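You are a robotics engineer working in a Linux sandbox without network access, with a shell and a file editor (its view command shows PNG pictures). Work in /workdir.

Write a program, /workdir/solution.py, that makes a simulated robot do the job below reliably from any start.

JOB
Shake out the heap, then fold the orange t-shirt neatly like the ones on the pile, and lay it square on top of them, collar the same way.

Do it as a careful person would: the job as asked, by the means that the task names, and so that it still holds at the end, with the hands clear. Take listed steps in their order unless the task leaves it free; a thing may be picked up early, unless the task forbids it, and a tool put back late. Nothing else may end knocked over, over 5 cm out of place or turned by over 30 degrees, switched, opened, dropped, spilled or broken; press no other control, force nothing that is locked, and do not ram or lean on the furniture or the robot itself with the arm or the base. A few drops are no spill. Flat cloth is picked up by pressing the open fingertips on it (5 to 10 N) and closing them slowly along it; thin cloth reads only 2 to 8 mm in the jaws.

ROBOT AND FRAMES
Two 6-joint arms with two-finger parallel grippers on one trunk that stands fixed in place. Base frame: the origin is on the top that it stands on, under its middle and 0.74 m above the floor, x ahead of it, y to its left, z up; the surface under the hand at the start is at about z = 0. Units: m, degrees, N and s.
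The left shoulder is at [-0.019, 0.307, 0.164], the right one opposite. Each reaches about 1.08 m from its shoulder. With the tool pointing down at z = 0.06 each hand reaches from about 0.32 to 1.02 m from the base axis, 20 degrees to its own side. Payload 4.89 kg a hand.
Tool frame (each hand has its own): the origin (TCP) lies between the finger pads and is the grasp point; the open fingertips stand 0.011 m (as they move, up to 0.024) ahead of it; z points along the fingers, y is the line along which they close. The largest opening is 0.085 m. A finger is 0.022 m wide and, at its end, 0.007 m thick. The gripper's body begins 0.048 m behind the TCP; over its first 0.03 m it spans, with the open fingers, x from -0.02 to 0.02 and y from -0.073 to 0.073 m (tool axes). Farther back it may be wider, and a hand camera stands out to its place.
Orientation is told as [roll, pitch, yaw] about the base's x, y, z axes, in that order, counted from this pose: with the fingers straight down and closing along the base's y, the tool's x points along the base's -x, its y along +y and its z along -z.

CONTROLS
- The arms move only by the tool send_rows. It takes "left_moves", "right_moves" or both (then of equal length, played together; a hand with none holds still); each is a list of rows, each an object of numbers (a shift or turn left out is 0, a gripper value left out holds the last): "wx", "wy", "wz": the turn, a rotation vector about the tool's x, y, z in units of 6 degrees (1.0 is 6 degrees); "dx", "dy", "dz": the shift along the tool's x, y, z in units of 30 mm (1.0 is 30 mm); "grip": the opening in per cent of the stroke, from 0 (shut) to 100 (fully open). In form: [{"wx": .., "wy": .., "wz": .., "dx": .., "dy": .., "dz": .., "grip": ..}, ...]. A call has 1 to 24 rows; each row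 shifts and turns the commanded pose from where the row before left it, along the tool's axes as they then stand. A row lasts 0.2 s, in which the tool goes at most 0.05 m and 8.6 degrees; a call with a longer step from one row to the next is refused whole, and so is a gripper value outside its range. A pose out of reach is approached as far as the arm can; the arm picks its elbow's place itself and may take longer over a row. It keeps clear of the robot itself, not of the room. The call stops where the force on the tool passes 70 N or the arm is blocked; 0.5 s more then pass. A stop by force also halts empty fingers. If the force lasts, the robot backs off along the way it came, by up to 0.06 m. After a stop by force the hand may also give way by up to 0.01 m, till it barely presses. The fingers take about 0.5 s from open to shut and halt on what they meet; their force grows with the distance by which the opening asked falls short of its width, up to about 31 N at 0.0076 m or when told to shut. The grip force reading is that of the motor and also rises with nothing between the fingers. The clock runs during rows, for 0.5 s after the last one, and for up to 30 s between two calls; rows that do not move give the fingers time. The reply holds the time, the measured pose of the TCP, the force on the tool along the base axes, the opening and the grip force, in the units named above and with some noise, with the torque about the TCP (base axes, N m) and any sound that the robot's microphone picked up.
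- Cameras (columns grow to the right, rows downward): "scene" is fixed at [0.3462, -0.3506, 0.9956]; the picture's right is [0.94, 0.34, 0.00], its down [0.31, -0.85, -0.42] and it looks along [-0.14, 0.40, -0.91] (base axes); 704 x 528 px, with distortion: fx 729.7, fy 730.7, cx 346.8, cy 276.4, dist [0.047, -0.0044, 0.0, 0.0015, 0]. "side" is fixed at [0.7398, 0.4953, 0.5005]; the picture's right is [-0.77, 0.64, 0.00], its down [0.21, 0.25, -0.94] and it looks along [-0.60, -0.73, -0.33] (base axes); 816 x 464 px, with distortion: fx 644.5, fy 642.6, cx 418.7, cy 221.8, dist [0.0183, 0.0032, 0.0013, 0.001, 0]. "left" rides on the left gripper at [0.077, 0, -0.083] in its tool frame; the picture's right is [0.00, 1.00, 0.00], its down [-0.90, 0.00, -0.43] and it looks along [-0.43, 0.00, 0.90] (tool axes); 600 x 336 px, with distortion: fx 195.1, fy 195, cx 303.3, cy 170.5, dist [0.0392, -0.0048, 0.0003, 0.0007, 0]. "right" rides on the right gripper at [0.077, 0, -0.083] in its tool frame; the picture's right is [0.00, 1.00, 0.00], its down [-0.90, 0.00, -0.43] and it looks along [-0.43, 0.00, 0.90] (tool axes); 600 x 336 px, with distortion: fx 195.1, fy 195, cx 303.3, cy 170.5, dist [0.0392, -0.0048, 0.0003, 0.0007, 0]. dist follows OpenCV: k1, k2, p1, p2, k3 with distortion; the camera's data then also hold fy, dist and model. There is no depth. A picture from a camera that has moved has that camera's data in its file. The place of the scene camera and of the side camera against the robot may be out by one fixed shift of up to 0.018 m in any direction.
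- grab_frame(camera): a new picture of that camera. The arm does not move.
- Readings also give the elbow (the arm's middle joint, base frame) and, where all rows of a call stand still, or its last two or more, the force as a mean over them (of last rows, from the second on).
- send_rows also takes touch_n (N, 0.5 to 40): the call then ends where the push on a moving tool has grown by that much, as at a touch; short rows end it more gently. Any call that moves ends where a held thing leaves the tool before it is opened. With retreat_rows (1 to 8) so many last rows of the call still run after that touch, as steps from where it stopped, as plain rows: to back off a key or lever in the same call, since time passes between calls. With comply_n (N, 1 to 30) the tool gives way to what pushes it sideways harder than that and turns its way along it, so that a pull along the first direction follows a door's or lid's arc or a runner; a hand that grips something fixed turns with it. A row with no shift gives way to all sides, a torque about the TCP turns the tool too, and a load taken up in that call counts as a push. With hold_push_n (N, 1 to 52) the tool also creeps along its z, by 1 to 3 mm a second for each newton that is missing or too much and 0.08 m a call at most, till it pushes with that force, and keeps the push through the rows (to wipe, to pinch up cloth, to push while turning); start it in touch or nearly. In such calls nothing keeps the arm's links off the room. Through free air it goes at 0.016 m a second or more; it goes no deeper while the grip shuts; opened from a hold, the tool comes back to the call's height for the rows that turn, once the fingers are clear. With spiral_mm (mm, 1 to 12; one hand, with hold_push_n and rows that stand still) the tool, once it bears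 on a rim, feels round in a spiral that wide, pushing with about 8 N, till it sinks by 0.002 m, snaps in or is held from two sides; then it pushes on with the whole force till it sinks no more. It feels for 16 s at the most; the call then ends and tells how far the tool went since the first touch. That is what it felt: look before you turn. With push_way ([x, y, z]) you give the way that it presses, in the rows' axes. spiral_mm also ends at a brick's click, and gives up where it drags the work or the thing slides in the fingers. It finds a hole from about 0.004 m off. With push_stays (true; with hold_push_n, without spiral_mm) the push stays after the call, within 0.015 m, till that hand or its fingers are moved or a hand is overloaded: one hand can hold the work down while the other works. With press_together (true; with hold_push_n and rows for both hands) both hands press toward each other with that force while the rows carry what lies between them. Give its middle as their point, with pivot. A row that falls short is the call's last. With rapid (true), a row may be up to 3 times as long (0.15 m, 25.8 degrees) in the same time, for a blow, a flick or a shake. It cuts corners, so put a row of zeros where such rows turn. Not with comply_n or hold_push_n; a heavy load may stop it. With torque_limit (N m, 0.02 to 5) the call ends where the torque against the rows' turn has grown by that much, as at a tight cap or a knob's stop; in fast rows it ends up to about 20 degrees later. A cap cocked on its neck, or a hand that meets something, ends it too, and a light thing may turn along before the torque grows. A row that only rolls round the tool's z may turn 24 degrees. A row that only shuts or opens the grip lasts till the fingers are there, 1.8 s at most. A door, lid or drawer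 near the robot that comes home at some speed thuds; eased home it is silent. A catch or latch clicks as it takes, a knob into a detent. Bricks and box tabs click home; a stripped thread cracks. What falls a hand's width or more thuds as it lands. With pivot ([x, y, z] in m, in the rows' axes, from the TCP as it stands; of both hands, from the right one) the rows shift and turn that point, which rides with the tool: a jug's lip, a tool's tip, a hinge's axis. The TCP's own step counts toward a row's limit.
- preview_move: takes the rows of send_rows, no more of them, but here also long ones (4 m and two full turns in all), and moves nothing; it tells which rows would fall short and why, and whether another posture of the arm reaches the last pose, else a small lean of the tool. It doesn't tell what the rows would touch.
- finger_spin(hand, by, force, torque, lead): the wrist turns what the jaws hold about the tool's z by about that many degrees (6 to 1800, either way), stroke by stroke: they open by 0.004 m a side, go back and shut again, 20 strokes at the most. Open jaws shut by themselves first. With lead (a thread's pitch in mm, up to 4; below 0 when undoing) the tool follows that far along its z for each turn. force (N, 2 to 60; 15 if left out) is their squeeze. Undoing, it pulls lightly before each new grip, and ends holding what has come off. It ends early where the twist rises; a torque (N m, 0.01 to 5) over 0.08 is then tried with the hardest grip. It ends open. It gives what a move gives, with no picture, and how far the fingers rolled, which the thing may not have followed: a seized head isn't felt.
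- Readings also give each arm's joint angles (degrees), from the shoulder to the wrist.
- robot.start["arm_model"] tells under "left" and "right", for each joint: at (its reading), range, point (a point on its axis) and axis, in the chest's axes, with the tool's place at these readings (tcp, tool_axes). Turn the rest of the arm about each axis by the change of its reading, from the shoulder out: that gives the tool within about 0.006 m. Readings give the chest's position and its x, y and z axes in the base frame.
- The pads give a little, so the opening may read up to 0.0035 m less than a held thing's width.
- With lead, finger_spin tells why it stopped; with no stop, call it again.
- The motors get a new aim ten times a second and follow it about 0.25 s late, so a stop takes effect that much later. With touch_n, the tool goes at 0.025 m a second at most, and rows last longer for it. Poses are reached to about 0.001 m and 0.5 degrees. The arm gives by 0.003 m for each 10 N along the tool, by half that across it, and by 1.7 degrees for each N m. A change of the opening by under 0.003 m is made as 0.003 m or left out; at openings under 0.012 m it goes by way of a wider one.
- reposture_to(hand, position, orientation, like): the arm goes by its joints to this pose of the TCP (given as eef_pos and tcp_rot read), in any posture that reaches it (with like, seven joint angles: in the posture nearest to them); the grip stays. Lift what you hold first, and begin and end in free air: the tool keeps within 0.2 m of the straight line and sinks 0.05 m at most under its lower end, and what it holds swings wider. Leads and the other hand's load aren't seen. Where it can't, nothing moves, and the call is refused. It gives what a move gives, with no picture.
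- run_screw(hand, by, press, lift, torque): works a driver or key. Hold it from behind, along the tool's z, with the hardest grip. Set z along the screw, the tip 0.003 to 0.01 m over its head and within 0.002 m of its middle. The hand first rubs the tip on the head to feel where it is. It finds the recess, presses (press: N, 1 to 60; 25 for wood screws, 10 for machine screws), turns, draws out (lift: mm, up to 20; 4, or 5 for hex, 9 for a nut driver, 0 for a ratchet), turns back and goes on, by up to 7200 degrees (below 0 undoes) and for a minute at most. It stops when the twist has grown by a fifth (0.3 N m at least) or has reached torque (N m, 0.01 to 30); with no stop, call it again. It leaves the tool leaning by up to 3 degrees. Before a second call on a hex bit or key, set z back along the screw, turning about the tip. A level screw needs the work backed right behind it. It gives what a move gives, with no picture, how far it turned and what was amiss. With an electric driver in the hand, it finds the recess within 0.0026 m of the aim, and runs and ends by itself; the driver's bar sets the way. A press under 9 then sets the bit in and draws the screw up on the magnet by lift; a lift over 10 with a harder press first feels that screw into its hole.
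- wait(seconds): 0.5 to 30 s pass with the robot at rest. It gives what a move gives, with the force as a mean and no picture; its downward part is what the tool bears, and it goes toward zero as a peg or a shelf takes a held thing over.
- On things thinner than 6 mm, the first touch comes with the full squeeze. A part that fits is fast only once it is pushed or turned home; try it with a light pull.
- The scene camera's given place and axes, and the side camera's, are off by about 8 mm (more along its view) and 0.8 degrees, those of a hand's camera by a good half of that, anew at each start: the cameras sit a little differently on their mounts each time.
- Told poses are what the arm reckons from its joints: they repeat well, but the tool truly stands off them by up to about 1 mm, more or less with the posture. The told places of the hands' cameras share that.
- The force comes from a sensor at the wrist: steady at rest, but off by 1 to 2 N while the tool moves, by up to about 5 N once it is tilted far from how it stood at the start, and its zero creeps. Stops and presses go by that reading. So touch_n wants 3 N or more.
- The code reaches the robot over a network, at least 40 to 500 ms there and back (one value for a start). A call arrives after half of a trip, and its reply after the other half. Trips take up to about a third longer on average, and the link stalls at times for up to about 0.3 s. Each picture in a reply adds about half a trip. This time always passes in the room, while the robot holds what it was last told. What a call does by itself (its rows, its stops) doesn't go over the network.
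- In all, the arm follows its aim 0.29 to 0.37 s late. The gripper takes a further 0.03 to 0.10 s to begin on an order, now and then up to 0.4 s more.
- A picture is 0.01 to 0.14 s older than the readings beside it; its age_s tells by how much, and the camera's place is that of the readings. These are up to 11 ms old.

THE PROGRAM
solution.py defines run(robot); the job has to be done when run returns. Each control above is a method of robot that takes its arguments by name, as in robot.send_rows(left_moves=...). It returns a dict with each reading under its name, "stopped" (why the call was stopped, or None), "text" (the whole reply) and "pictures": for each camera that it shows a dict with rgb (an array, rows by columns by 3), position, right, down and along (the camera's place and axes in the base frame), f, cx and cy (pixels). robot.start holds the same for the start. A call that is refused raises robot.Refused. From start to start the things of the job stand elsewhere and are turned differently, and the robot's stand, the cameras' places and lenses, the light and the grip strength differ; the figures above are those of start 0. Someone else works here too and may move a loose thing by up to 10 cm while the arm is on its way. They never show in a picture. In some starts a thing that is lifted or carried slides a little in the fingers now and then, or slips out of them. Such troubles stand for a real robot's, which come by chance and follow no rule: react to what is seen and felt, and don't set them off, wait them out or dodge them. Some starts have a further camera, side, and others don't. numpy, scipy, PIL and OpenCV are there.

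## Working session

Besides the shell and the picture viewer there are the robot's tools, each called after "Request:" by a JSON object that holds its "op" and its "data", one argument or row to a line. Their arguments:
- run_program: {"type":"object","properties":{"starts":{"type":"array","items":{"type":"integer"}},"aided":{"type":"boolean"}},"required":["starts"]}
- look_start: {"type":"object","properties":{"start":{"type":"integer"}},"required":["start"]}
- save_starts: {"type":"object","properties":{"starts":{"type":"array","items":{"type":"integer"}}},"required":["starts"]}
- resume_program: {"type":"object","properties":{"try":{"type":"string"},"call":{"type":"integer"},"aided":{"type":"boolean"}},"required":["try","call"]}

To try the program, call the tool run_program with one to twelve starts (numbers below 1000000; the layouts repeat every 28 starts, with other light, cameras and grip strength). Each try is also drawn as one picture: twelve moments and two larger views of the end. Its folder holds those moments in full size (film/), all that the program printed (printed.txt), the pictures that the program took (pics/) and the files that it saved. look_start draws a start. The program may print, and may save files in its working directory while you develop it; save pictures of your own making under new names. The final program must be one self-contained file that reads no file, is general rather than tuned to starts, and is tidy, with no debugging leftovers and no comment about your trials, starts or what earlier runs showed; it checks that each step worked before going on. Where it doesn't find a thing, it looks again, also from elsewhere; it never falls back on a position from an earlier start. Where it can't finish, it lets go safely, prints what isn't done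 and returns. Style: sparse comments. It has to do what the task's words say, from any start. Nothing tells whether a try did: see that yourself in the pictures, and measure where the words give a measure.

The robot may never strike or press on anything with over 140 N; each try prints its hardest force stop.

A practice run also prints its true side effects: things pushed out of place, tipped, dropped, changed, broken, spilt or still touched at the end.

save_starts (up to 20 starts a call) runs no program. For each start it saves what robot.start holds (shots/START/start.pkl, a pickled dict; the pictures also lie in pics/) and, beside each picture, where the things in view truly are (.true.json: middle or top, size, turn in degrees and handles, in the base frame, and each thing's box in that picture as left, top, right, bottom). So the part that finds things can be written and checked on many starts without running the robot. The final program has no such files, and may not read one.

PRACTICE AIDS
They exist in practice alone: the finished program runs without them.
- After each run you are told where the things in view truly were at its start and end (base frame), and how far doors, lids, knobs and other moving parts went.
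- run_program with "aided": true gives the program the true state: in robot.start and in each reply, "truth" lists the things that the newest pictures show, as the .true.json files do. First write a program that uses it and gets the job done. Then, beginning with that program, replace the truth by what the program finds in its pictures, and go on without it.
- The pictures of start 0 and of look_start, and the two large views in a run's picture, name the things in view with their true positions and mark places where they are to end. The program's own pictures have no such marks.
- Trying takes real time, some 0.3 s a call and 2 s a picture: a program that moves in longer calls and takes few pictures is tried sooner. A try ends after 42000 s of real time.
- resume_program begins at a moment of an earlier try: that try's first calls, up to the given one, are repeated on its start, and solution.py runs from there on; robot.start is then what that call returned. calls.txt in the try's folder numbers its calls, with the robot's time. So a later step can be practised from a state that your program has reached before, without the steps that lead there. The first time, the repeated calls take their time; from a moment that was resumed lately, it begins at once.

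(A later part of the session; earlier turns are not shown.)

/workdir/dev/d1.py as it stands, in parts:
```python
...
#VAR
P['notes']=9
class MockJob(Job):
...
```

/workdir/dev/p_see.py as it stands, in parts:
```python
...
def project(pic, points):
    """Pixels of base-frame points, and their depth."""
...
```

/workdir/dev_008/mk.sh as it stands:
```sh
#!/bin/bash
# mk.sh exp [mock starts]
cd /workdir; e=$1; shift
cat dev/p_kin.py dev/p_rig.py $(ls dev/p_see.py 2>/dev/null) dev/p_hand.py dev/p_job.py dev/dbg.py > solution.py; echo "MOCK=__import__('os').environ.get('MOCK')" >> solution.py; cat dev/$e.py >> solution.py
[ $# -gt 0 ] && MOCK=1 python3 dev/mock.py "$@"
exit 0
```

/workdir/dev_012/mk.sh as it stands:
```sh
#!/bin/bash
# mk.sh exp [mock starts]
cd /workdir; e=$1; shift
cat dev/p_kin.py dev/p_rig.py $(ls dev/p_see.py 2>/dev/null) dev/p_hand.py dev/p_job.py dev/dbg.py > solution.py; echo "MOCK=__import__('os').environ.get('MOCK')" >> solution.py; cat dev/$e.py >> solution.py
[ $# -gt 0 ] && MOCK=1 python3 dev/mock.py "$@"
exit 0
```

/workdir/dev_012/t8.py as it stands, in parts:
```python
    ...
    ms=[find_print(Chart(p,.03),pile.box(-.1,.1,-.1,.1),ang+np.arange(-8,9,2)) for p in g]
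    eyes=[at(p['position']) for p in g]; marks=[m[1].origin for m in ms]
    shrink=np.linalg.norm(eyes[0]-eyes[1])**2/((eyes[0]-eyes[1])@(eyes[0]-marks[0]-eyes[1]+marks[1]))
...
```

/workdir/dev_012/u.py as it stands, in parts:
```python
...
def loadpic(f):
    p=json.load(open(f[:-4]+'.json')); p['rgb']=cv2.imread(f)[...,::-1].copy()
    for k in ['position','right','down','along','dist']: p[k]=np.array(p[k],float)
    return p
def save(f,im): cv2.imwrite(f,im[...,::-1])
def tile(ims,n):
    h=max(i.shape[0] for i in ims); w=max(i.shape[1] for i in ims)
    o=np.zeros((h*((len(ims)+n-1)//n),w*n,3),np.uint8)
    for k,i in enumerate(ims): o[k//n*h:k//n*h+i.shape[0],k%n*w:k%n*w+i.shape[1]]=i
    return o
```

```bash
cd /workdir; cat dev/fin.py dev/fl.py; for s in 1008 1010 1011 1021 1024; do grep "^END" runs/012_start$s/log.txt | python3 -c "
import sys
t=eval(sys.stdin.read()[4:]); o=[x for x in t if x['name'].startswith('orange')][0]; print({k:v for k,v in o.items() if k not in('box','name')})"; grep -A1 "^limit\|^half" runs/012_start$s/log.txt | grep "^limit\|^half"; done; python3 - <<'E'
import sys; sys.path.insert(0,'dev')
from t8 import *
ims=[]
for s in '1010 1011 1021 1008 1024'.split():
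    fs=sorted(glob.glob(f'runs/012_start{s}/pics/*_s*.png')); M=pickle.load(open(f'runs/012_start{s}/meta.pkl','rb')); c=M['pile'][0]
    for f in fs[-2:]:
        p=loadpic(f); u,v=project(p,np.array(c)+[0,0,.05]); 
        if not(0<u<800 and 0<v<520): continue
        r=int(p['f']*.27/np.linalg.norm(c-p['position'])); im=cv2.getRectSubPix(p['rgb'],(2*r,int(1.5*r)),(float(u),float(v))); im=cv2.resize(im,(600,450),interpolation=cv2.INTER_CUBIC); cv2.putText(im,s+f[-14:],(4,16),0,.5,(255,255,0),1); ims.append(im)
save('v/a.jpg',tile(ims,3))
E
```

```text
import sys,pickle,re,ast
from u import *
# fin.py run starts : final top view in the pile's true frame, with the pile's box and +-2.5cm
run=sys.argv[1]; ims=[]
for s in sys.argv[2].split(','):
    d=f'runs/{run}_start{s}'; M=pickle.load(open(d+'/meta.pkl','rb'))
    m=M['meta'][-1]; f=sorted(glob.glob(d+f'/pics/*_{m["cam"]}.png'))[-1]; pic=dict(m,rgb=cv2.imread(f)[...,::-1].copy())
    tp=[t for t in (M['end'] or []) if t['name'][0]=='f']; sh=[t for t in (M['end'] or []) if t['name'][0]=='o']
    if tp: t=max(tp,key=lambda t:t['centre'][2]); c=np.array(t['centre']); ang=np.radians(t['yaw']+90)
    else: c=M['pile'][0]; ang=np.radians(M['pile'][1])
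    A=np.array([np.cos(ang),np.sin(ang),0]); B=np.array([-A[1],A[0],0]); r=.001; n=240
    a,b=np.meshgrid(np.arange(n,-n,-1)*r,np.arange(n,-n,-1)*r,indexing='ij')
    Pt=c*[1,1,0]+a[...,None]*A+b[...,None]*B+[0,0,.055]; u,v=project(pic,Pt); im=cv2.remap(pic['rgb'],u.astype('f4'),v.astype('f4'),cv2.INTER_CUBIC)
    for g,col in((0,(0,255,0)),(25,(0,0,255)),(-25,(0,0,255))): cv2.rectangle(im,(n-143-g,n-186-g),(n+143+g,n+186+g),col,1)
    txt=s
    if sh:
        t=sh[0]; loc=lambda p:((np.array(p)-c)@A,(np.array(p)-c)@B)
        C=np.array([loc(p) for p in t['corners']]); print(s,'corners',np.round(C,3).tolist(),'neck',np.round(loc(t['neck']),3),'top',t['top_z'],'open',t['lies_open'],'own',np.round([loc(p) for p in t['own_corners']],3).tolist(),'pile est',np.round(loc(M['pile'][0]),3),round(M['pile'][1]-np.degrees(ang),1),np.round(M['pile'][2],3),round(M['pile'][3],3))
        for p in list(C)+[loc(t['neck'])]: cv2.circle(im,(int(n-p[1]/r),int(n-p[0]/r)),3,(255,0,255),-1)
        for p in t['own_corners']: p=loc(p); cv2.circle(im,(int(n-p[1]/r),int(n-p[0]/r)),3,(255,255,255),1)
    cv2.putText(im,txt,(5,20),0,.7,(255,0,0),2); ims.append(im)
save('v/fin.jpg',tile(ims,4))
import sys; sys.path.insert(0,'dev')
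from t8 import *
run=sys.argv[1]; ims=[[],[]]
for s in sys.argv[2].split(','):
    M,ps=pics(run,s)
    for k,who in enumerate(('read_flat','read_half')):
        q=[p for p in ps if who in p['who']]
        if not q: ims[k].append(np.zeros((500,500,3),np.uint8)); continue
        p=q[-1]; sd=-1 if int(s)%28==4 else 1
        f=Frame((0,0),45*sd) if k==0 else Frame((0.33,0.0),110*sd)
        r=.0015; a,b=np.meshgrid(np.arange(250,-250,-1)*r,np.arange(250,-250,-1)*r,indexing='ij')
        c=(.25,-.2*sd) if k==0 else (0.05,0)
        u,v=project(p,f(a+c[0],b+c[1],.005)); im=cv2.remap(p['rgb'],u.astype('f4'),v.astype('f4'),cv2.INTER_CUBIC)
        g=im.astype(float); im=np.clip((g-g.mean())*1.6+140,0,255).astype(np.uint8)
        for c_,t in zip(p['truth']['own_corners']+[p['truth']['neck']],'hHSsN'):
            x,y=f.local(np.array(c_)); q_=(int(250-(y-c[1])/r),int(250-(x-c[0])/r)); cv2.circle(im,q_,3,(0,0,255),-1); cv2.putText(im,t+'%d'%(100*c_[2]),(q_[0]+3,q_[1]),0,.5,(0,0,255),1)
        cv2.putText(im,'%s@%d'%(s,p['call']),(6,20),0,.6,(255,0,0),2); ims[k].append(im)
save('v/a.jpg',tile(ims[0]+ims[1],len(ims[0])))
{'centre': [0.563, -0.384, 0.051], 'corners': [[0.532, -0.587, 0.072], [0.778, -0.398, 0.042], [0.609, -0.177, 0.055], [0.362, -0.386, 0.059]], 'top_z': 0.092, 'own_corners': [[0.653, -0.252, 0.047], [0.675, -0.314, 0.041], [0.57, -0.324, 0.04], [0.614, -0.375, 0.054]], 'lies_open': 0.28, 'neck': [0.689, -0.269, 0.044]}
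half 0.19 [0.18  0.001] 0.4 (np.float64(0.181), np.float64(0.0))
limit 0.001999999999999967
{'centre': [0.581, -0.257, 0.052], 'corners': [[0.386, -0.34, 0.065], [0.62, -0.442, 0.07], [0.789, -0.178, 0.048], [0.544, -0.046, 0.064]], 'top_z': 0.101, 'own_corners': [[0.628, -0.141, 0.041], [0.702, -0.168, 0.041], [0.583, -0.19, 0.04], [0.646, -0.246, 0.051]], 'lies_open': 0.28, 'neck': [0.665, -0.097, 0.041]}
half 0.19 [ 0.189 -0.012] -1.1 (np.float64(0.194), np.float64(-0.0))
limit 1.0061396160665481e-16
{'centre': [0.557, -0.347, 0.051], 'corners': [[0.353, -0.365, 0.064], [0.539, -0.544, 0.064], [0.774, -0.329, 0.049], [0.567, -0.132, 0.054]], 'top_z': 0.092, 'own_corners': [[0.641, -0.243, 0.047], [0.697, -0.279, 0.041], [0.555, -0.293, 0.04], [0.628, -0.349, 0.05]], 'lies_open': 0.29, 'neck': [0.683, -0.218, 0.041]}
half 0.2 [ 0.179 -0.007] 1.0 (np.float64(0.189), np.float64(-0.0))
limit 6.938893903907228e-18
{'centre': [0.549, -0.308, 0.055], 'corners': [[0.351, -0.356, 0.057], [0.544, -0.503, 0.072], [0.748, -0.25, 0.058], [0.55, -0.094, 0.04]], 'top_z': 0.09, 'own_corners': [[0.607, -0.15, 0.051], [0.636, -0.232, 0.041], [0.551, -0.269, 0.04], [0.615, -0.299, 0.063]], 'lies_open': 0.27, 'neck': [0.66, -0.174, 0.042]}
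half 0.19 [0.177 0.008] 0.3 (np.float64(0.18319005847953215), np.float64(-0.010818713450292398))
limit 6.591949208711867e-17
{'centre': [0.601, -0.387, 0.051], 'corners': [[0.404, -0.452, 0.062], [0.625, -0.586, 0.079], [0.817, -0.331, 0.05], [0.56, -0.175, 0.049]], 'top_z': 0.091, 'own_corners': [[0.647, -0.243, 0.042], [0.704, -0.293, 0.041], [0.6, -0.315, 0.04], [0.658, -0.379, 0.049]], 'lies_open': 0.3, 'neck': [0.694, -0.228, 0.041]}
half 0.18 [0.181 0.   ] 0.0 (np.float64(0.18887857142857142), np.float64(-0.029285714285714283))
limit 1.3877787807814457e-17
```

View /workdir/v/a.jpg

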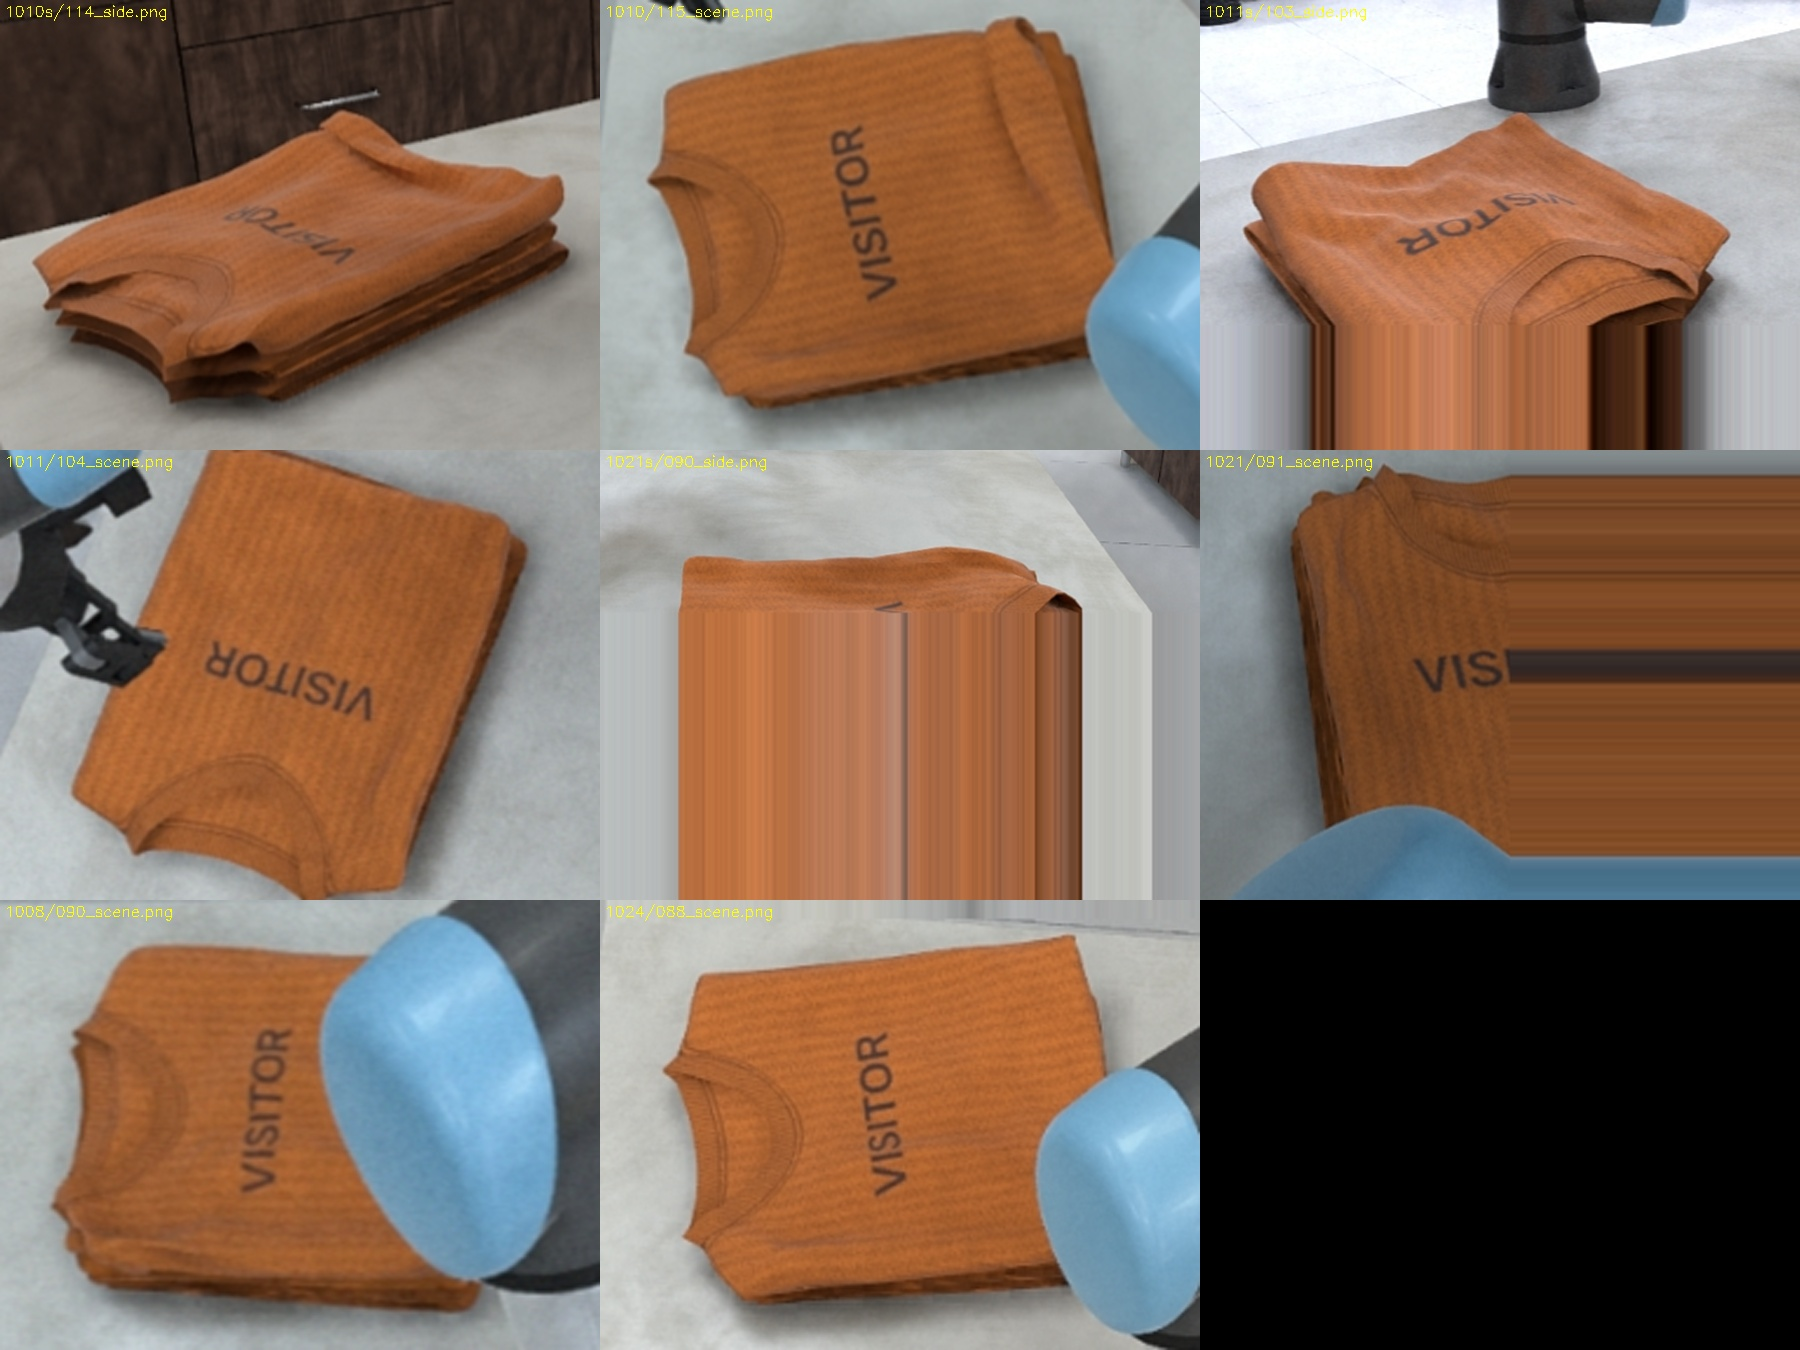

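```bash
cd /workdir; python3 dev/fl.py 012 1010,1011,1021,1024; ls runs/012_start1010/film; grep -A24 "== stack" runs/012_start1010/log.txt | cut -c1-140 | grep -v "X \["
```

```text
00_0s.png
01_18s.png
02_38s.png
03_64s.png
04_86s.png
05_102s.png
06_121s.png
07_137s.png
08_158s.png
09_192s.png
10_221s.png
11_245s.png
== stack
 77 send6 rapid t=208.1 r=3926  |l 0.418 0.501 0.375 F0.0,-1.4,0.0 o40.3 |r 0.306 0.128 0.399 F0.5,-0.9,-0.6 o84.9 open [0.48]
 78 grab_frame right
      T [[0.07, 0.095, 0.002], [0.455, 0.252, -0.033], [0.511, 0.2, -0.043], [0.07, 0.037, 0.001]] [0.262, 0.252, 0.002] open 0.48 top 0.032
half 0.19 [ 0.189 -0.012] -1.1 (np.float64(0.194), np.float64(-0.0))
limit 1.0061396160665481e-16
 79 send8 rapid t=212.3 r=3980  |l 0.162 0.141 0.025 F-0.9,-0.5,6.1 o56.1 |r 0.233 -0.100 0.025 F0.0,0.1,3.5 o55.2 open [0.49]
 80 send7 hold_ t=220.7 r=4154  |l 0.162 0.141 0.029 F-0.9,-0.2,6.8 o6.8 |r 0.233 -0.100 0.029 F0.0,0.7,6.4 o7.1 open [0.47]
 81 send14 rapid t=225.8 r=4236  |l 0.239 0.165 0.576 F-0.5,-0.7,-0.7 o6.8 |r 0.307 -0.082 0.575 F-0.2,0.3,-1.0 o6.8 open [0.07]
 82 send12 t=229.0 r=4284  |l 0.555 -0.118 0.586 F-0.6,-1.0,-0.9 o6.8 |r 0.437 -0.344 0.587 F0.0,1.0,-0.1 o6.8 open [0.07]
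 83 send12 t=232.2 r=4323  |l 0.757 -0.236 0.316 F-0.8,-0.4,-0.9 o6.8 |r 0.652 -0.466 0.332 F0.5,0.6,0.3 o6.8 open [0.16]
 84 send16 t=236.3 r=4388  |l 0.537 -0.113 0.087 F-0.5,-1.4,0.5 o6.5 |r 0.410 -0.327 0.087 F0.2,0.1,-0.3 o6.8 open [0.27]
 85 send3 t=238.1 r=4411  |l 0.537 -0.113 0.087 F-0.6,-1.0,0.6 o40.3 |r 0.409 -0.328 0.087 F-0.4,0.0,-0.2 o40.9 open [0.28]
== check
 86 send15 rapid t=241.9 r=4427  |l 0.421 0.501 0.377 F-1.1,-0.8,0.6 o40.3 |r 0.640 -0.232 0.400 F0.8,0.3,-0.5 o85.3 open [0.28]
 87 grab_frame right
      T [[0.628, -0.141, 0.041], [0.702, -0.168, 0.041], [0.583, -0.19, 0.04], [0.646, -0.246, 0.051]] [0.665, -0.097, 0.041] open 0.28 top 
check 0.193922 (np.float64(0.013101087191803643), np.float64(0.0033987353652281897)) 2.526900542496726 0
 88 grab_frame side
 89 grab_frame scene
      T [[0.628, -0.141, 0.041], [0.702, -0.168, 0.041], [0.583, -0.19, 0.04], [0.646, -0.246, 0.051]] [0.665, -0.097, 0.041] open 0.28 top 
END [{'name': 'orange t-shirt', 'centre': [0.581, -0.257, 0.052], 'corners': [[0.386, -0.34, 0.065], [0.62, -0.442, 0.07], [0.789, -0.178, 0
```

View /workdir/v/a.jpg

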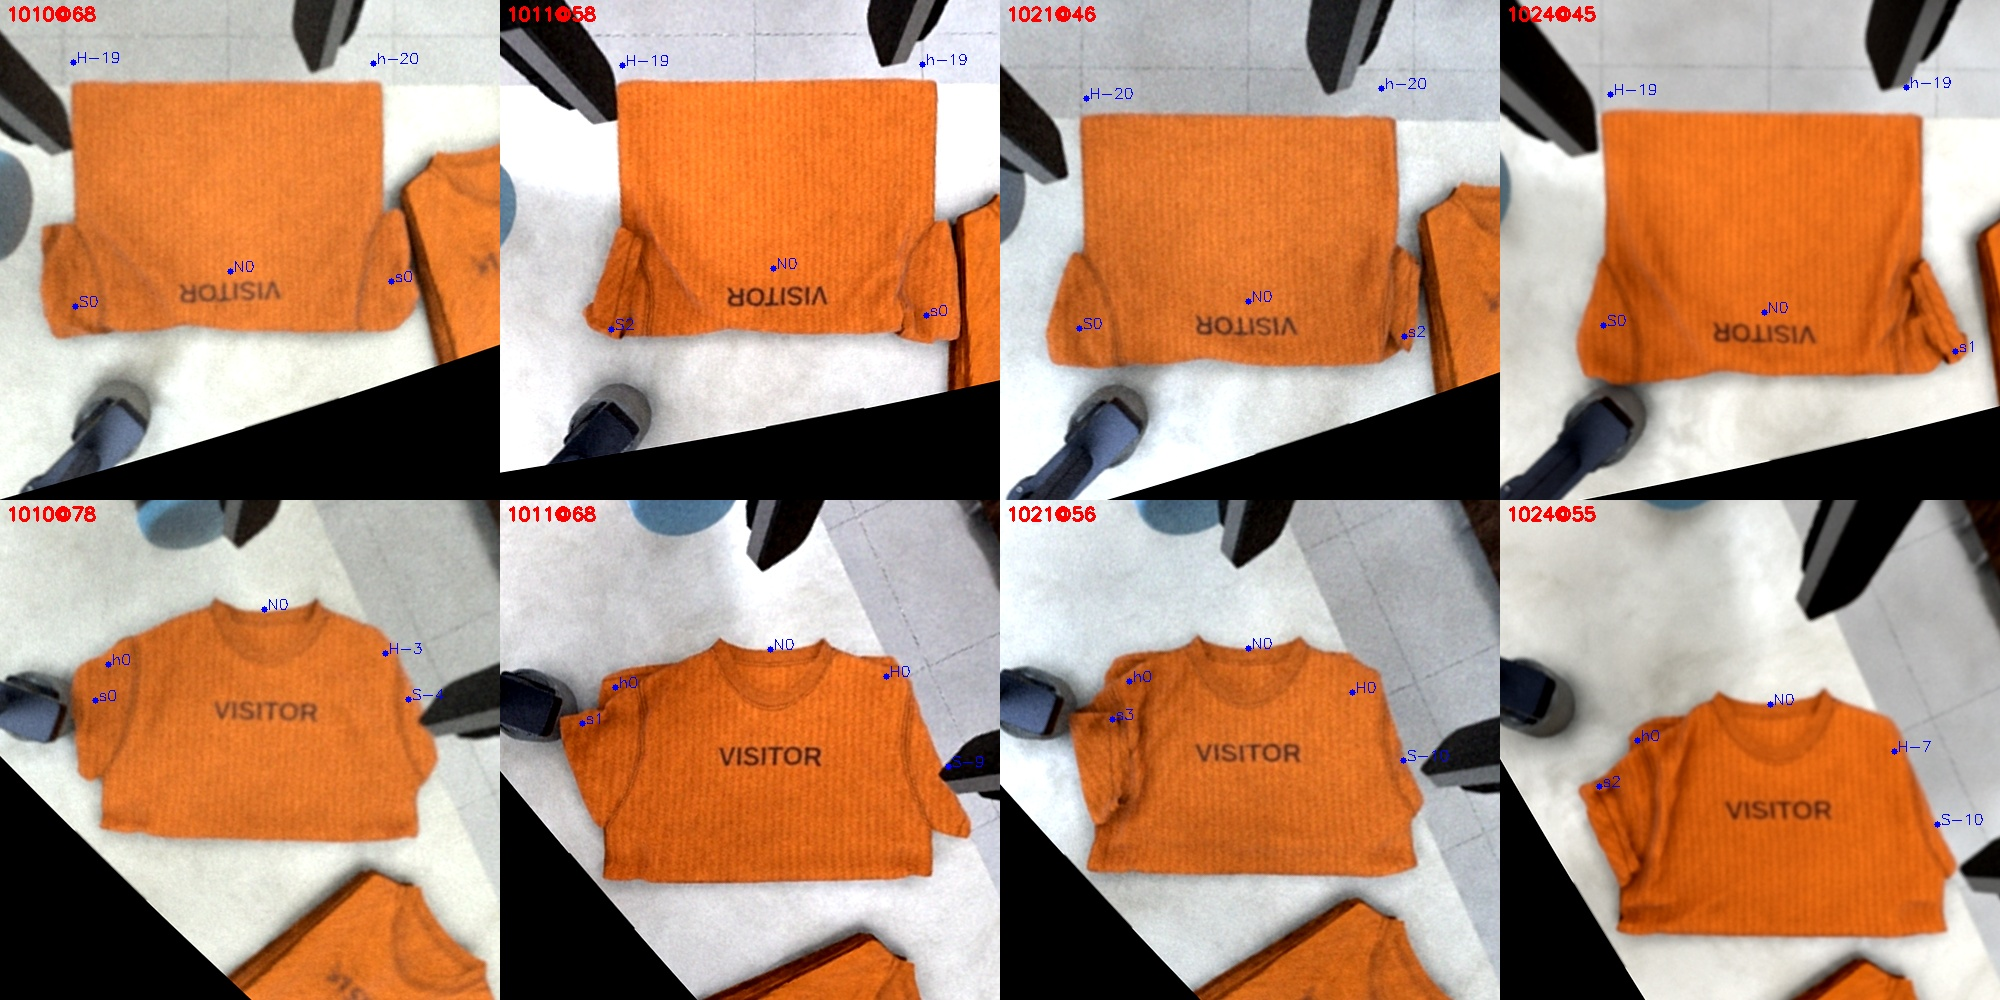

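```bash
cd /workdir; sed -i "s/P\['notes'\]=9/P['notes']=3/" dev/d1.py; dev/mk.sh d1; cp solution.py dev/sol_013.py; FAULT=quiet,curl MOCK=3 python3 dev/mock.py 1 8 11 22 24 26 5 7 9 15 20
```

```text
1 t=221 spread@34: the shirt did not open out ['spread:1094']; ok
8 t=220 spread@34: the shirt did not open out ['spread:1094']; ok
11 t=221 spread@34: the shirt did not open out ['spread:1094']; ok
22 t=221 spread@34: the shirt did not open out ['spread:1094']; ok
24 t=221 spread@34: the shirt did not open out ['spread:1094']; ok
26 t=222 spread@34: the shirt did not open out ['spread:1094']; ok
5 t=220 spread@34: the shirt did not open out ['spread:1094']; ok
7 t=221 spread@34: the shirt did not open out ['spread:1094']; ok
9 t=221 spread@34: the shirt did not open out ['spread:1094']; ok
15 t=222 spread@34: the shirt did not open out ['spread:1094']; ok
20 t=221 spread@34: the shirt did not open out ['spread:1094']; ok
```

Request:
{"op": "run_program", "data": {
  "starts": [1009,1012,1013,1015,1016,1017,1019,1023,1028,1030,1032,1034],
  "aided": true
}}

```text
start 1009: the program ran to its end; ended at 179 s after 66 calls; force stops 0; side effects: none; picture: runs/013_start1009/film.png
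truly, at the start (base frame, m): orange t-shirt middle [0.22, -0.123, 0.044], its own corners (two of the hem, then the upper outer ends) [[0.28, -0.051, 0.004], [0.225, -0.144, 0.002], [0.188, 0.022, 0.012], [0.311, -0.116, 0.001]], the middle of its top edge [0.12, -0.178, 0.005], 12% lying open; folded orange t-shirt middle [0.548, -0.406, 0.029], turned -34.0 degrees; folded orange t-shirt middle [0.541, -0.397, 0.009], turned -37.0 degrees
truly, at the end (base frame, m): orange t-shirt middle [0.544, -0.413, 0.052], its own corners (two of the hem, then the upper outer ends) [[0.584, -0.258, 0.05], [0.67, -0.327, 0.041], [0.535, -0.35, 0.04], [0.598, -0.392, 0.048]], the middle of its top edge [0.638, -0.269, 0.042], 28% lying open; folded orange t-shirt middle [0.548, -0.406, 0.029], turned -34.0 degrees; folded orange t-shirt middle [0.541, -0.397, 0.009], turned -37.0 degrees
None t=177 ok

start 1012: the program ran to its end; ended at 348 s after 125 calls; force stops 0; side effects: visitor tee is still touched; picture: runs/013_start1012/film.png
truly, at the start (base frame, m): orange t-shirt middle [0.194, 0.149, 0.044], its own corners (two of the hem, then the upper outer ends) [[0.122, 0.21, 0.004], [0.215, 0.155, 0.002], [0.048, 0.117, 0.012], [0.187, 0.24, 0.001]], the middle of its top edge [0.249, 0.049, 0.005], 12% lying open; folded orange t-shirt middle [0.441, 0.491, 0.029], turned 67.0 degrees; folded orange t-shirt middle [0.442, 0.491, 0.009], turned 64.0 degrees
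truly, at the end (base frame, m): orange t-shirt middle [0.395, 0.036, 0.234], its own corners (two of the hem, then the upper outer ends) [[0.374, 0.197, 0.102], [0.421, 0.155, 0.382], [0.365, 0.138, 0.001], [0.391, -0.153, 0.407]], the middle of its top edge [0.451, -0.148, 0.142], 15% lying open
None t=346 stack@59: the half fold did not come out flat and square ['stack:1200', 'read_half:1193']; spread@93: the shirt did not open out ['spread:1094']; spread@122: the shirt did not open out ['spread:1094']; FAILED RuntimeError('enough')

start 1013: the program ran to its end; ended at 322 s after 127 calls; force stops 0; side effects: none; picture: runs/013_start1013/film.png
truly, at the start (base frame, m): orange t-shirt middle [0.22, -0.123, 0.044], its own corners (two of the hem, then the upper outer ends) [[0.28, -0.051, 0.004], [0.225, -0.144, 0.002], [0.188, 0.022, 0.012], [0.311, -0.116, 0.001]], the middle of its top edge [0.12, -0.178, 0.005], 12% lying open; folded orange t-shirt middle [0.593, -0.359, 0.029], turned -23.0 degrees; folded orange t-shirt middle [0.594, -0.361, 0.009], turned -25.0 degrees
truly, at the end (base frame, m): orange t-shirt middle [0.588, -0.369, 0.053], its own corners (two of the hem, then the upper outer ends) [[0.605, -0.233, 0.047], [0.663, -0.263, 0.041], [0.578, -0.293, 0.04], [0.649, -0.352, 0.058]], the middle of its top edge [0.662, -0.204, 0.041], 28% lying open; folded orange t-shirt middle [0.593, -0.359, 0.029], turned -23.0 degrees; folded orange t-shirt middle [0.594, -0.361, 0.009], turned -25.0 degrees
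None t=320 spread@43: the shirt did not open out ['spread:1094']; spread@73: the shirt did not open out ['spread:1094']; ok

start 1015: the program ran to its end; ended at 175 s after 66 calls; force stops 0; side effects: none; picture: runs/013_start1015/film.png
truly, at the start (base frame, m): orange t-shirt middle [0.22, -0.123, 0.044], its own corners (two of the hem, then the upper outer ends) [[0.28, -0.051, 0.004], [0.225, -0.144, 0.002], [0.188, 0.022, 0.012], [0.311, -0.116, 0.001]], the middle of its top edge [0.12, -0.178, 0.005], 12% lying open; folded orange t-shirt middle [0.61, -0.35, 0.029], turned -43.0 degrees; folded orange t-shirt middle [0.61, -0.343, 0.009], turned -46.0 degrees
truly, at the end (base frame, m): orange t-shirt middle [0.598, -0.363, 0.051], its own corners (two of the hem, then the upper outer ends) [[0.664, -0.218, 0.051], [0.699, -0.274, 0.041], [0.587, -0.289, 0.04], [0.657, -0.367, 0.049]], the middle of its top edge [0.72, -0.228, 0.041], 29% lying open; folded orange t-shirt middle [0.61, -0.35, 0.029], turned -43.0 degrees; folded orange t-shirt middle [0.61, -0.343, 0.009], turned -46.0 degrees
None t=173 ok

start 1016: the program ran to its end; ended at 204 s after 67 calls; force stops 0; side effects: none; picture: runs/013_start1016/film.png
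truly, at the start (base frame, m): orange t-shirt middle [0.22, -0.123, 0.044], its own corners (two of the hem, then the upper outer ends) [[0.28, -0.051, 0.004], [0.225, -0.144, 0.002], [0.188, 0.022, 0.012], [0.311, -0.116, 0.001]], the middle of its top edge [0.12, -0.178, 0.005], 12% lying open; folded orange t-shirt middle [0.588, -0.411, 0.029], turned -42.0 degrees; folded orange t-shirt middle [0.586, -0.403, 0.009], turned -44.0 degrees
truly, at the end (base frame, m): orange t-shirt middle [0.58, -0.423, 0.054], its own corners (two of the hem, then the upper outer ends) [[0.649, -0.308, 0.048], [0.699, -0.367, 0.041], [0.582, -0.372, 0.04], [0.648, -0.413, 0.054]], the middle of its top edge [0.691, -0.287, 0.041], 29% lying open; folded orange t-shirt middle [0.588, -0.411, 0.029], turned -42.0 degrees; folded orange t-shirt middle [0.586, -0.403, 0.009], turned -44.0 degrees
None t=200 ok

start 1017: the program ran to its end; ended at 188 s after 66 calls; force stops 0; side effects: none; picture: runs/013_start1017/film.png
truly, at the start (base frame, m): orange t-shirt middle [0.22, -0.123, 0.044], its own corners (two of the hem, then the upper outer ends) [[0.28, -0.051, 0.004], [0.225, -0.144, 0.002], [0.188, 0.022, 0.012], [0.311, -0.116, 0.001]], the middle of its top edge [0.12, -0.178, 0.005], 12% lying open; folded orange t-shirt middle [0.601, -0.354, 0.029], turned -48.0 degrees; folded orange t-shirt middle [0.606, -0.351, 0.009], turned -51.0 degrees
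truly, at the end (base frame, m): orange t-shirt middle [0.593, -0.357, 0.052], its own corners (two of the hem, then the upper outer ends) [[0.686, -0.223, 0.052], [0.707, -0.278, 0.041], [0.612, -0.302, 0.04], [0.655, -0.341, 0.049]], the middle of its top edge [0.717, -0.238, 0.047], 28% lying open; folded orange t-shirt middle [0.601, -0.354, 0.029], turned -48.0 degrees; folded orange t-shirt middle [0.606, -0.351, 0.009], turned -51.0 degrees
None t=185 ok

start 1019: the program ran to its end; ended at 176 s after 66 calls; force stops 0; side effects: none; picture: runs/013_start1019/film.png
truly, at the start (base frame, m): orange t-shirt middle [0.22, -0.123, 0.044], its own corners (two of the hem, then the upper outer ends) [[0.28, -0.051, 0.004], [0.225, -0.144, 0.002], [0.188, 0.022, 0.012], [0.311, -0.116, 0.001]], the middle of its top edge [0.12, -0.178, 0.005], 12% lying open; folded orange t-shirt middle [0.558, -0.395, 0.029], turned -44.0 degrees; folded orange t-shirt middle [0.559, -0.388, 0.009], turned -47.0 degrees
truly, at the end (base frame, m): orange t-shirt middle [0.545, -0.411, 0.052], its own corners (two of the hem, then the upper outer ends) [[0.608, -0.273, 0.04], [0.646, -0.341, 0.041], [0.561, -0.35, 0.04], [0.609, -0.413, 0.054]], the middle of its top edge [0.666, -0.276, 0.041], 29% lying open; folded orange t-shirt middle [0.558, -0.395, 0.029], turned -44.0 degrees; folded orange t-shirt middle [0.559, -0.388, 0.009], turned -47.0 degrees
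None t=174 ok

start 1023: the program ran to its end; ended at 230 s after 80 calls; force stops 0; side effects: none; picture: runs/013_start1023/film.png
truly, at the start (base frame, m): orange t-shirt middle [0.22, -0.052, 0.044], its own corners (two of the hem, then the upper outer ends) [[0.28, 0.02, 0.004], [0.225, -0.073, 0.002], [0.188, 0.093, 0.012], [0.311, -0.046, 0.001]], the middle of its top edge [0.12, -0.108, 0.005], 12% lying open; folded orange t-shirt middle [0.573, -0.236, 0.029], turned -52.0 degrees; folded orange t-shirt middle [0.576, -0.233, 0.009], turned -55.0 degrees
truly, at the end (base frame, m): orange t-shirt middle [0.571, -0.244, 0.052], its own corners (two of the hem, then the upper outer ends) [[0.669, -0.122, 0.041], [0.703, -0.19, 0.041], [0.594, -0.193, 0.04], [0.624, -0.224, 0.052]], the middle of its top edge [0.706, -0.134, 0.043], 30% lying open; folded orange t-shirt middle [0.573, -0.236, 0.029], turned -52.0 degrees; folded orange t-shirt middle [0.576, -0.233, 0.009], turned -55.0 degrees
None t=227 ok

start 1028: the program ran to its end; ended at 178 s after 66 calls; force stops 0; side effects: none; picture: runs/013_start1028/film.png
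truly, at the start (base frame, m): orange t-shirt middle [0.22, -0.123, 0.044], its own corners (two of the hem, then the upper outer ends) [[0.28, -0.051, 0.004], [0.225, -0.144, 0.002], [0.188, 0.022, 0.012], [0.311, -0.116, 0.001]], the middle of its top edge [0.12, -0.178, 0.005], 12% lying open; folded orange t-shirt middle [0.58, -0.344, 0.029], turned -32.0 degrees; folded orange t-shirt middle [0.574, -0.336, 0.009], turned -35.0 degrees
truly, at the end (base frame, m): orange t-shirt middle [0.567, -0.36, 0.052], its own corners (two of the hem, then the upper outer ends) [[0.62, -0.217, 0.043], [0.676, -0.271, 0.041], [0.562, -0.308, 0.04], [0.631, -0.33, 0.054]], the middle of its top edge [0.662, -0.21, 0.041], 28% lying open; folded orange t-shirt middle [0.58, -0.344, 0.029], turned -32.0 degrees; folded orange t-shirt middle [0.574, -0.336, 0.009], turned -35.0 degrees
None t=175 ok

start 1030: the program ran to its end; ended at 190 s after 67 calls; force stops 0; side effects: none; picture: runs/013_start1030/film.png
truly, at the start (base frame, m): orange t-shirt middle [0.22, -0.123, 0.044], its own corners (two of the hem, then the upper outer ends) [[0.28, -0.051, 0.004], [0.225, -0.144, 0.002], [0.188, 0.022, 0.012], [0.311, -0.116, 0.001]], the middle of its top edge [0.12, -0.178, 0.005], 12% lying open; folded orange t-shirt middle [0.575, -0.382, 0.029], turned -51.0 degrees; folded orange t-shirt middle [0.579, -0.379, 0.009], turned -54.0 degrees
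truly, at the end (base frame, m): orange t-shirt middle [0.568, -0.388, 0.052], its own corners (two of the hem, then the upper outer ends) [[0.665, -0.271, 0.042], [0.707, -0.335, 0.041], [0.579, -0.316, 0.04], [0.633, -0.405, 0.048]], the middle of its top edge [0.699, -0.27, 0.041], 28% lying open; folded orange t-shirt middle [0.575, -0.382, 0.029], turned -51.0 degrees; folded orange t-shirt middle [0.579, -0.379, 0.009], turned -54.0 degrees
None t=188 ok

start 1032: the program ran to its end; ended at 169 s after 67 calls; force stops 0; side effects: none; picture: runs/013_start1032/film.png
truly, at the start (base frame, m): orange t-shirt middle [0.22, -0.123, 0.044], its own corners (two of the hem, then the upper outer ends) [[0.28, -0.051, 0.004], [0.225, -0.144, 0.002], [0.188, 0.022, 0.012], [0.311, -0.116, 0.001]], the middle of its top edge [0.12, -0.178, 0.005], 12% lying open; folded orange t-shirt middle [0.577, -0.398, 0.029], turned -35.0 degrees; folded orange t-shirt middle [0.57, -0.388, 0.009], turned -37.0 degrees
truly, at the end (base frame, m): orange t-shirt middle [0.569, -0.413, 0.052], its own corners (two of the hem, then the upper outer ends) [[0.638, -0.284, 0.041], [0.674, -0.324, 0.041], [0.576, -0.378, 0.04], [0.642, -0.389, 0.056]], the middle of its top edge [0.676, -0.266, 0.041], 28% lying open; folded orange t-shirt middle [0.577, -0.398, 0.029], turned -35.0 degrees; folded orange t-shirt middle [0.57, -0.388, 0.009], turned -37.0 degrees
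None t=167 ok

start 1034: the program ran to its end; ended at 351 s after 141 calls; force stops 0; side effects: none; picture: runs/013_start1034/film.png
truly, at the start (base frame, m): orange t-shirt middle [0.22, -0.052, 0.044], its own corners (two of the hem, then the upper outer ends) [[0.28, 0.02, 0.004], [0.225, -0.073, 0.002], [0.188, 0.093, 0.012], [0.311, -0.046, 0.001]], the middle of its top edge [0.12, -0.108, 0.005], 12% lying open; folded orange t-shirt middle [0.578, -0.254, 0.029], turned -33.0 degrees; folded orange t-shirt middle [0.572, -0.246, 0.009], turned -35.0 degrees
truly, at the end (base frame, m): orange t-shirt middle [0.569, -0.259, 0.052], its own corners (two of the hem, then the upper outer ends) [[0.627, -0.134, 0.041], [0.685, -0.159, 0.041], [0.602, -0.201, 0.041], [0.627, -0.254, 0.059]], the middle of its top edge [0.668, -0.113, 0.043], 28% lying open; folded orange t-shirt middle [0.581, -0.256, 0.029], turned -32.0 degrees; folded orange t-shirt middle [0.577, -0.25, 0.009], turned -35.0 degrees
None t=348 spread@42: the shirt did not open out ['spread:1094']; spread@73: the shirt did not open out ['spread:1094']; ok
```

```bash
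cd /workdir; S=1009,1013,1015,1016,1017,1019,1023,1028,1030,1032,1034; python3 dev/chain.py 013 $S,1012 | grep .; python3 dev/fin.py 013 $S | cut -c1-150; grep -h "^check" runs/013*/log.txt | sed 's/np.float64//g' | cut -c1-90
```

```text
1009 take_t[S2/-]@19 spread[S1/s1]@27 w.67 lay_fl[H2/h1]@38 flat 0.21 half 0.2  check 0.2
1013 take_t[S2/-]@19 spread[S2/h1+s3]@27 w.701 spread[S2/-]@32 spread[S2/s3+h4]@40 w.659 !! the shirt did not open out  spread[S1/h5+s8]@43 take_t[S2/-]@50 spread[S2/s1+h3]@58 w.7 spread[S2/-]@63 spread[S1/s4+h9]@70 w.54 !! the shirt did not open out  spread[S1/s4+h11]@73 take_t[S2/-]@80 spread[S1/s2]@88 w.686 lay_fl[H2/h2]@99 flat 0.2  half 0.2  check 0.2
1015 take_t[S1/-]@19 spread[S1/s1]@27 w.696 lay_fl[H1/h2]@38 flat 0.2  half 0.2  check 0.2
1016 take_t[S2/-]@19 spread[S1/s2]@28 w.675 lay_fl[H3/h2]@39 flat 0.19 half 0.19 check 0.1
1017 take_t[S2/-]@19 spread[S2/s2]@27 w.66 lay_fl[H2/h1]@38 flat 0.2  half 0.2  check 0.2
1019 take_t[S1/-]@19 spread[S1/s2]@27 w.685 lay_fl[H2/h2]@38 flat 0.2  half 0.19 check 0.2
1023 take_t[S0/-]@19 spread[S0/h0]@27 w.725 spread[S0/-]@32 spread[S0/s1]@41 w.616 lay_fl[H2/h3]@52 flat 0.2  half 0.19 check 0.2
1028 take_t[S1/-]@19 spread[S1/s0]@27 w.672 lay_fl[H2/h2]@38 flat 0.2  half 0.2  check 0.2
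1030 take_t[S0/-]@19 spread[S0/s1]@28 w.707 lay_fl[H1/h3]@39 flat 0.21 half 0.2  check 0.2
1032 take_t[S1/-]@19 spread[S1/s1]@28 w.656 lay_fl[H3/h2]@39 flat 0.2  half 0.18 check 0.2
1034 take_t[S2/-]@19 spread[S2/h2]@26 w.698 spread[S2/-]@31 spread[S2/h0]@39 w.664 !! the shirt did not open out  spread[S2/h0]@42 take_t[S2/-]@49 spread[S2/h0]@57 w.725 spread[S2/-]@62 spread[S2/h1]@70 w.671 !! the shirt did not open out  spread[S2/h1]@73 take_t[S2/-]@80 spread[S2/h1]@87 w.7 spread[S2/-]@92 spread[S2/s2]@102 w.616 lay_fl[H2/h1]@113 flat 0.22 half 0.21 check 0.2
1012 take_t[S1/-]@22 spread[S1/s1]@31 w.666 lay_fl[H3/h2]@42 flat 0.21 half 0.2  !! the half fold did not come  take_t[-/s1]@69 spread[H1/s2]@77 w.688 spread[-/s2]@82 spread[H2/s2]@90 w.669 !! the shirt did not open out  spread[H2/s2]@93 take_t[-/s2]@100 spread[H2/s3]@107 w.685 spread[-/s3]@112 spread[H7/s3]@119 w.586 !! the shirt did not open out  spread[H7/s3]@122
1009 corners [[-0.171, 0.133], [-0.153, -0.14], [0.147, -0.145], [0.155, 0.138]] neck [0.164 0.002] top 0.084 open 0.28 own [[0.143, 0.053], [0.134, -
1013 corners [[-0.17, 0.137], [-0.179, -0.105], [0.146, -0.138], [0.153, 0.133]] neck [ 0.17  -0.003] top 0.087 open 0.28 own [[0.121, 0.038], [0.116,
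1015 corners [[-0.174, 0.129], [-0.169, -0.126], [0.154, -0.14], [0.136, 0.139]] neck [0.164 0.003] top 0.086 open 0.29 own [[0.133, 0.051], [0.116, -
1016 corners [[-0.169, 0.128], [-0.168, -0.114], [0.144, -0.153], [0.145, 0.136]] neck [0.161 0.006] top 0.089 open 0.29 own [[0.117, 0.024], [0.107, 
1017 corners [[-0.16, -0.12], [0.155, -0.138], [0.169, 0.122], [-0.163, 0.134]] neck [0.164 0.009] top 0.092 open 0.28 own [[0.151, 0.04], [0.13, -0.0
1019 corners [[-0.177, 0.133], [-0.176, -0.132], [0.148, -0.142], [0.143, 0.144]] neck [0.161 0.005] top 0.091 open 0.29 own [[0.122, 0.049], [0.1, -0
1023 corners [[-0.158, -0.142], [0.153, -0.155], [0.14, 0.143], [-0.167, 0.129]] neck [ 0.168 -0.002] top 0.09 open 0.3 own [[0.146, 0.031], [0.131, -
1028 corners [[-0.18, 0.131], [-0.18, -0.111], [0.125, -0.154], [0.146, 0.147]] neck [0.157 0.001] top 0.096 open 0.28 own [[0.129, 0.033], [0.113, -0
1030 corners [[-0.166, -0.128], [0.15, -0.148], [0.151, 0.142], [-0.173, 0.13]] neck [0.167 0.009] top 0.084 open 0.28 own [[0.14, 0.03], [0.132, -0.0
1032 corners [[-0.179, 0.12], [-0.17, -0.129], [0.154, -0.136], [0.136, 0.146]] neck [ 0.165 -0.005] top 0.099 open 0.28 own [[0.128, 0.015], [0.116, 
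1034 corners [[-0.17, 0.137], [-0.16, -0.115], [0.161, -0.129], [0.15, 0.145]] neck [0.167 0.002] top 0.087 open 0.28 own [[0.128, 0.026], [0.137, -0.
check 0.20845684 ((0.00870951474171758), (-0.0035471748924944643)) 0.7878702473513286 0
check 0.21221128 ((0.015222856298275715), (0.0005568763205542548)) 0.7733379917213057 0
check 0.20565513 ((0.006115002530051992), (-0.0025701282514639396)) 0.6942855539421657 0
check 0.18910624 ((0.008773475705801758), (-0.0008258352134385698)) 1.2937277483925769 0
check 0.20815651 ((0.008241549309877836), (0.005007646677274814)) 2.1381829496476357 0
check 0.20822705 ((0.0017534872077836132), (0.0021586340802876077)) 0.8136485065435934 0
check 0.20121914 ((0.013885373766840048), (-0.005089856841165921)) 3.195250694852561 0
check 0.21069466 ((0.0033555696092903973), (0.002960035130887173)) -1.403666039811533 0
check 0.212135 ((0.009295244506480008), (0.004102166983039101)) 2.053419546618194 0
check 0.20151693 ((0.009831295708952715), (9.280308364969658e-05)) 1.1216659125032393 0
check 0.22472896 ((0.013017924395732308), (-0.004045165066604255)) 3.414354447029851 0
```

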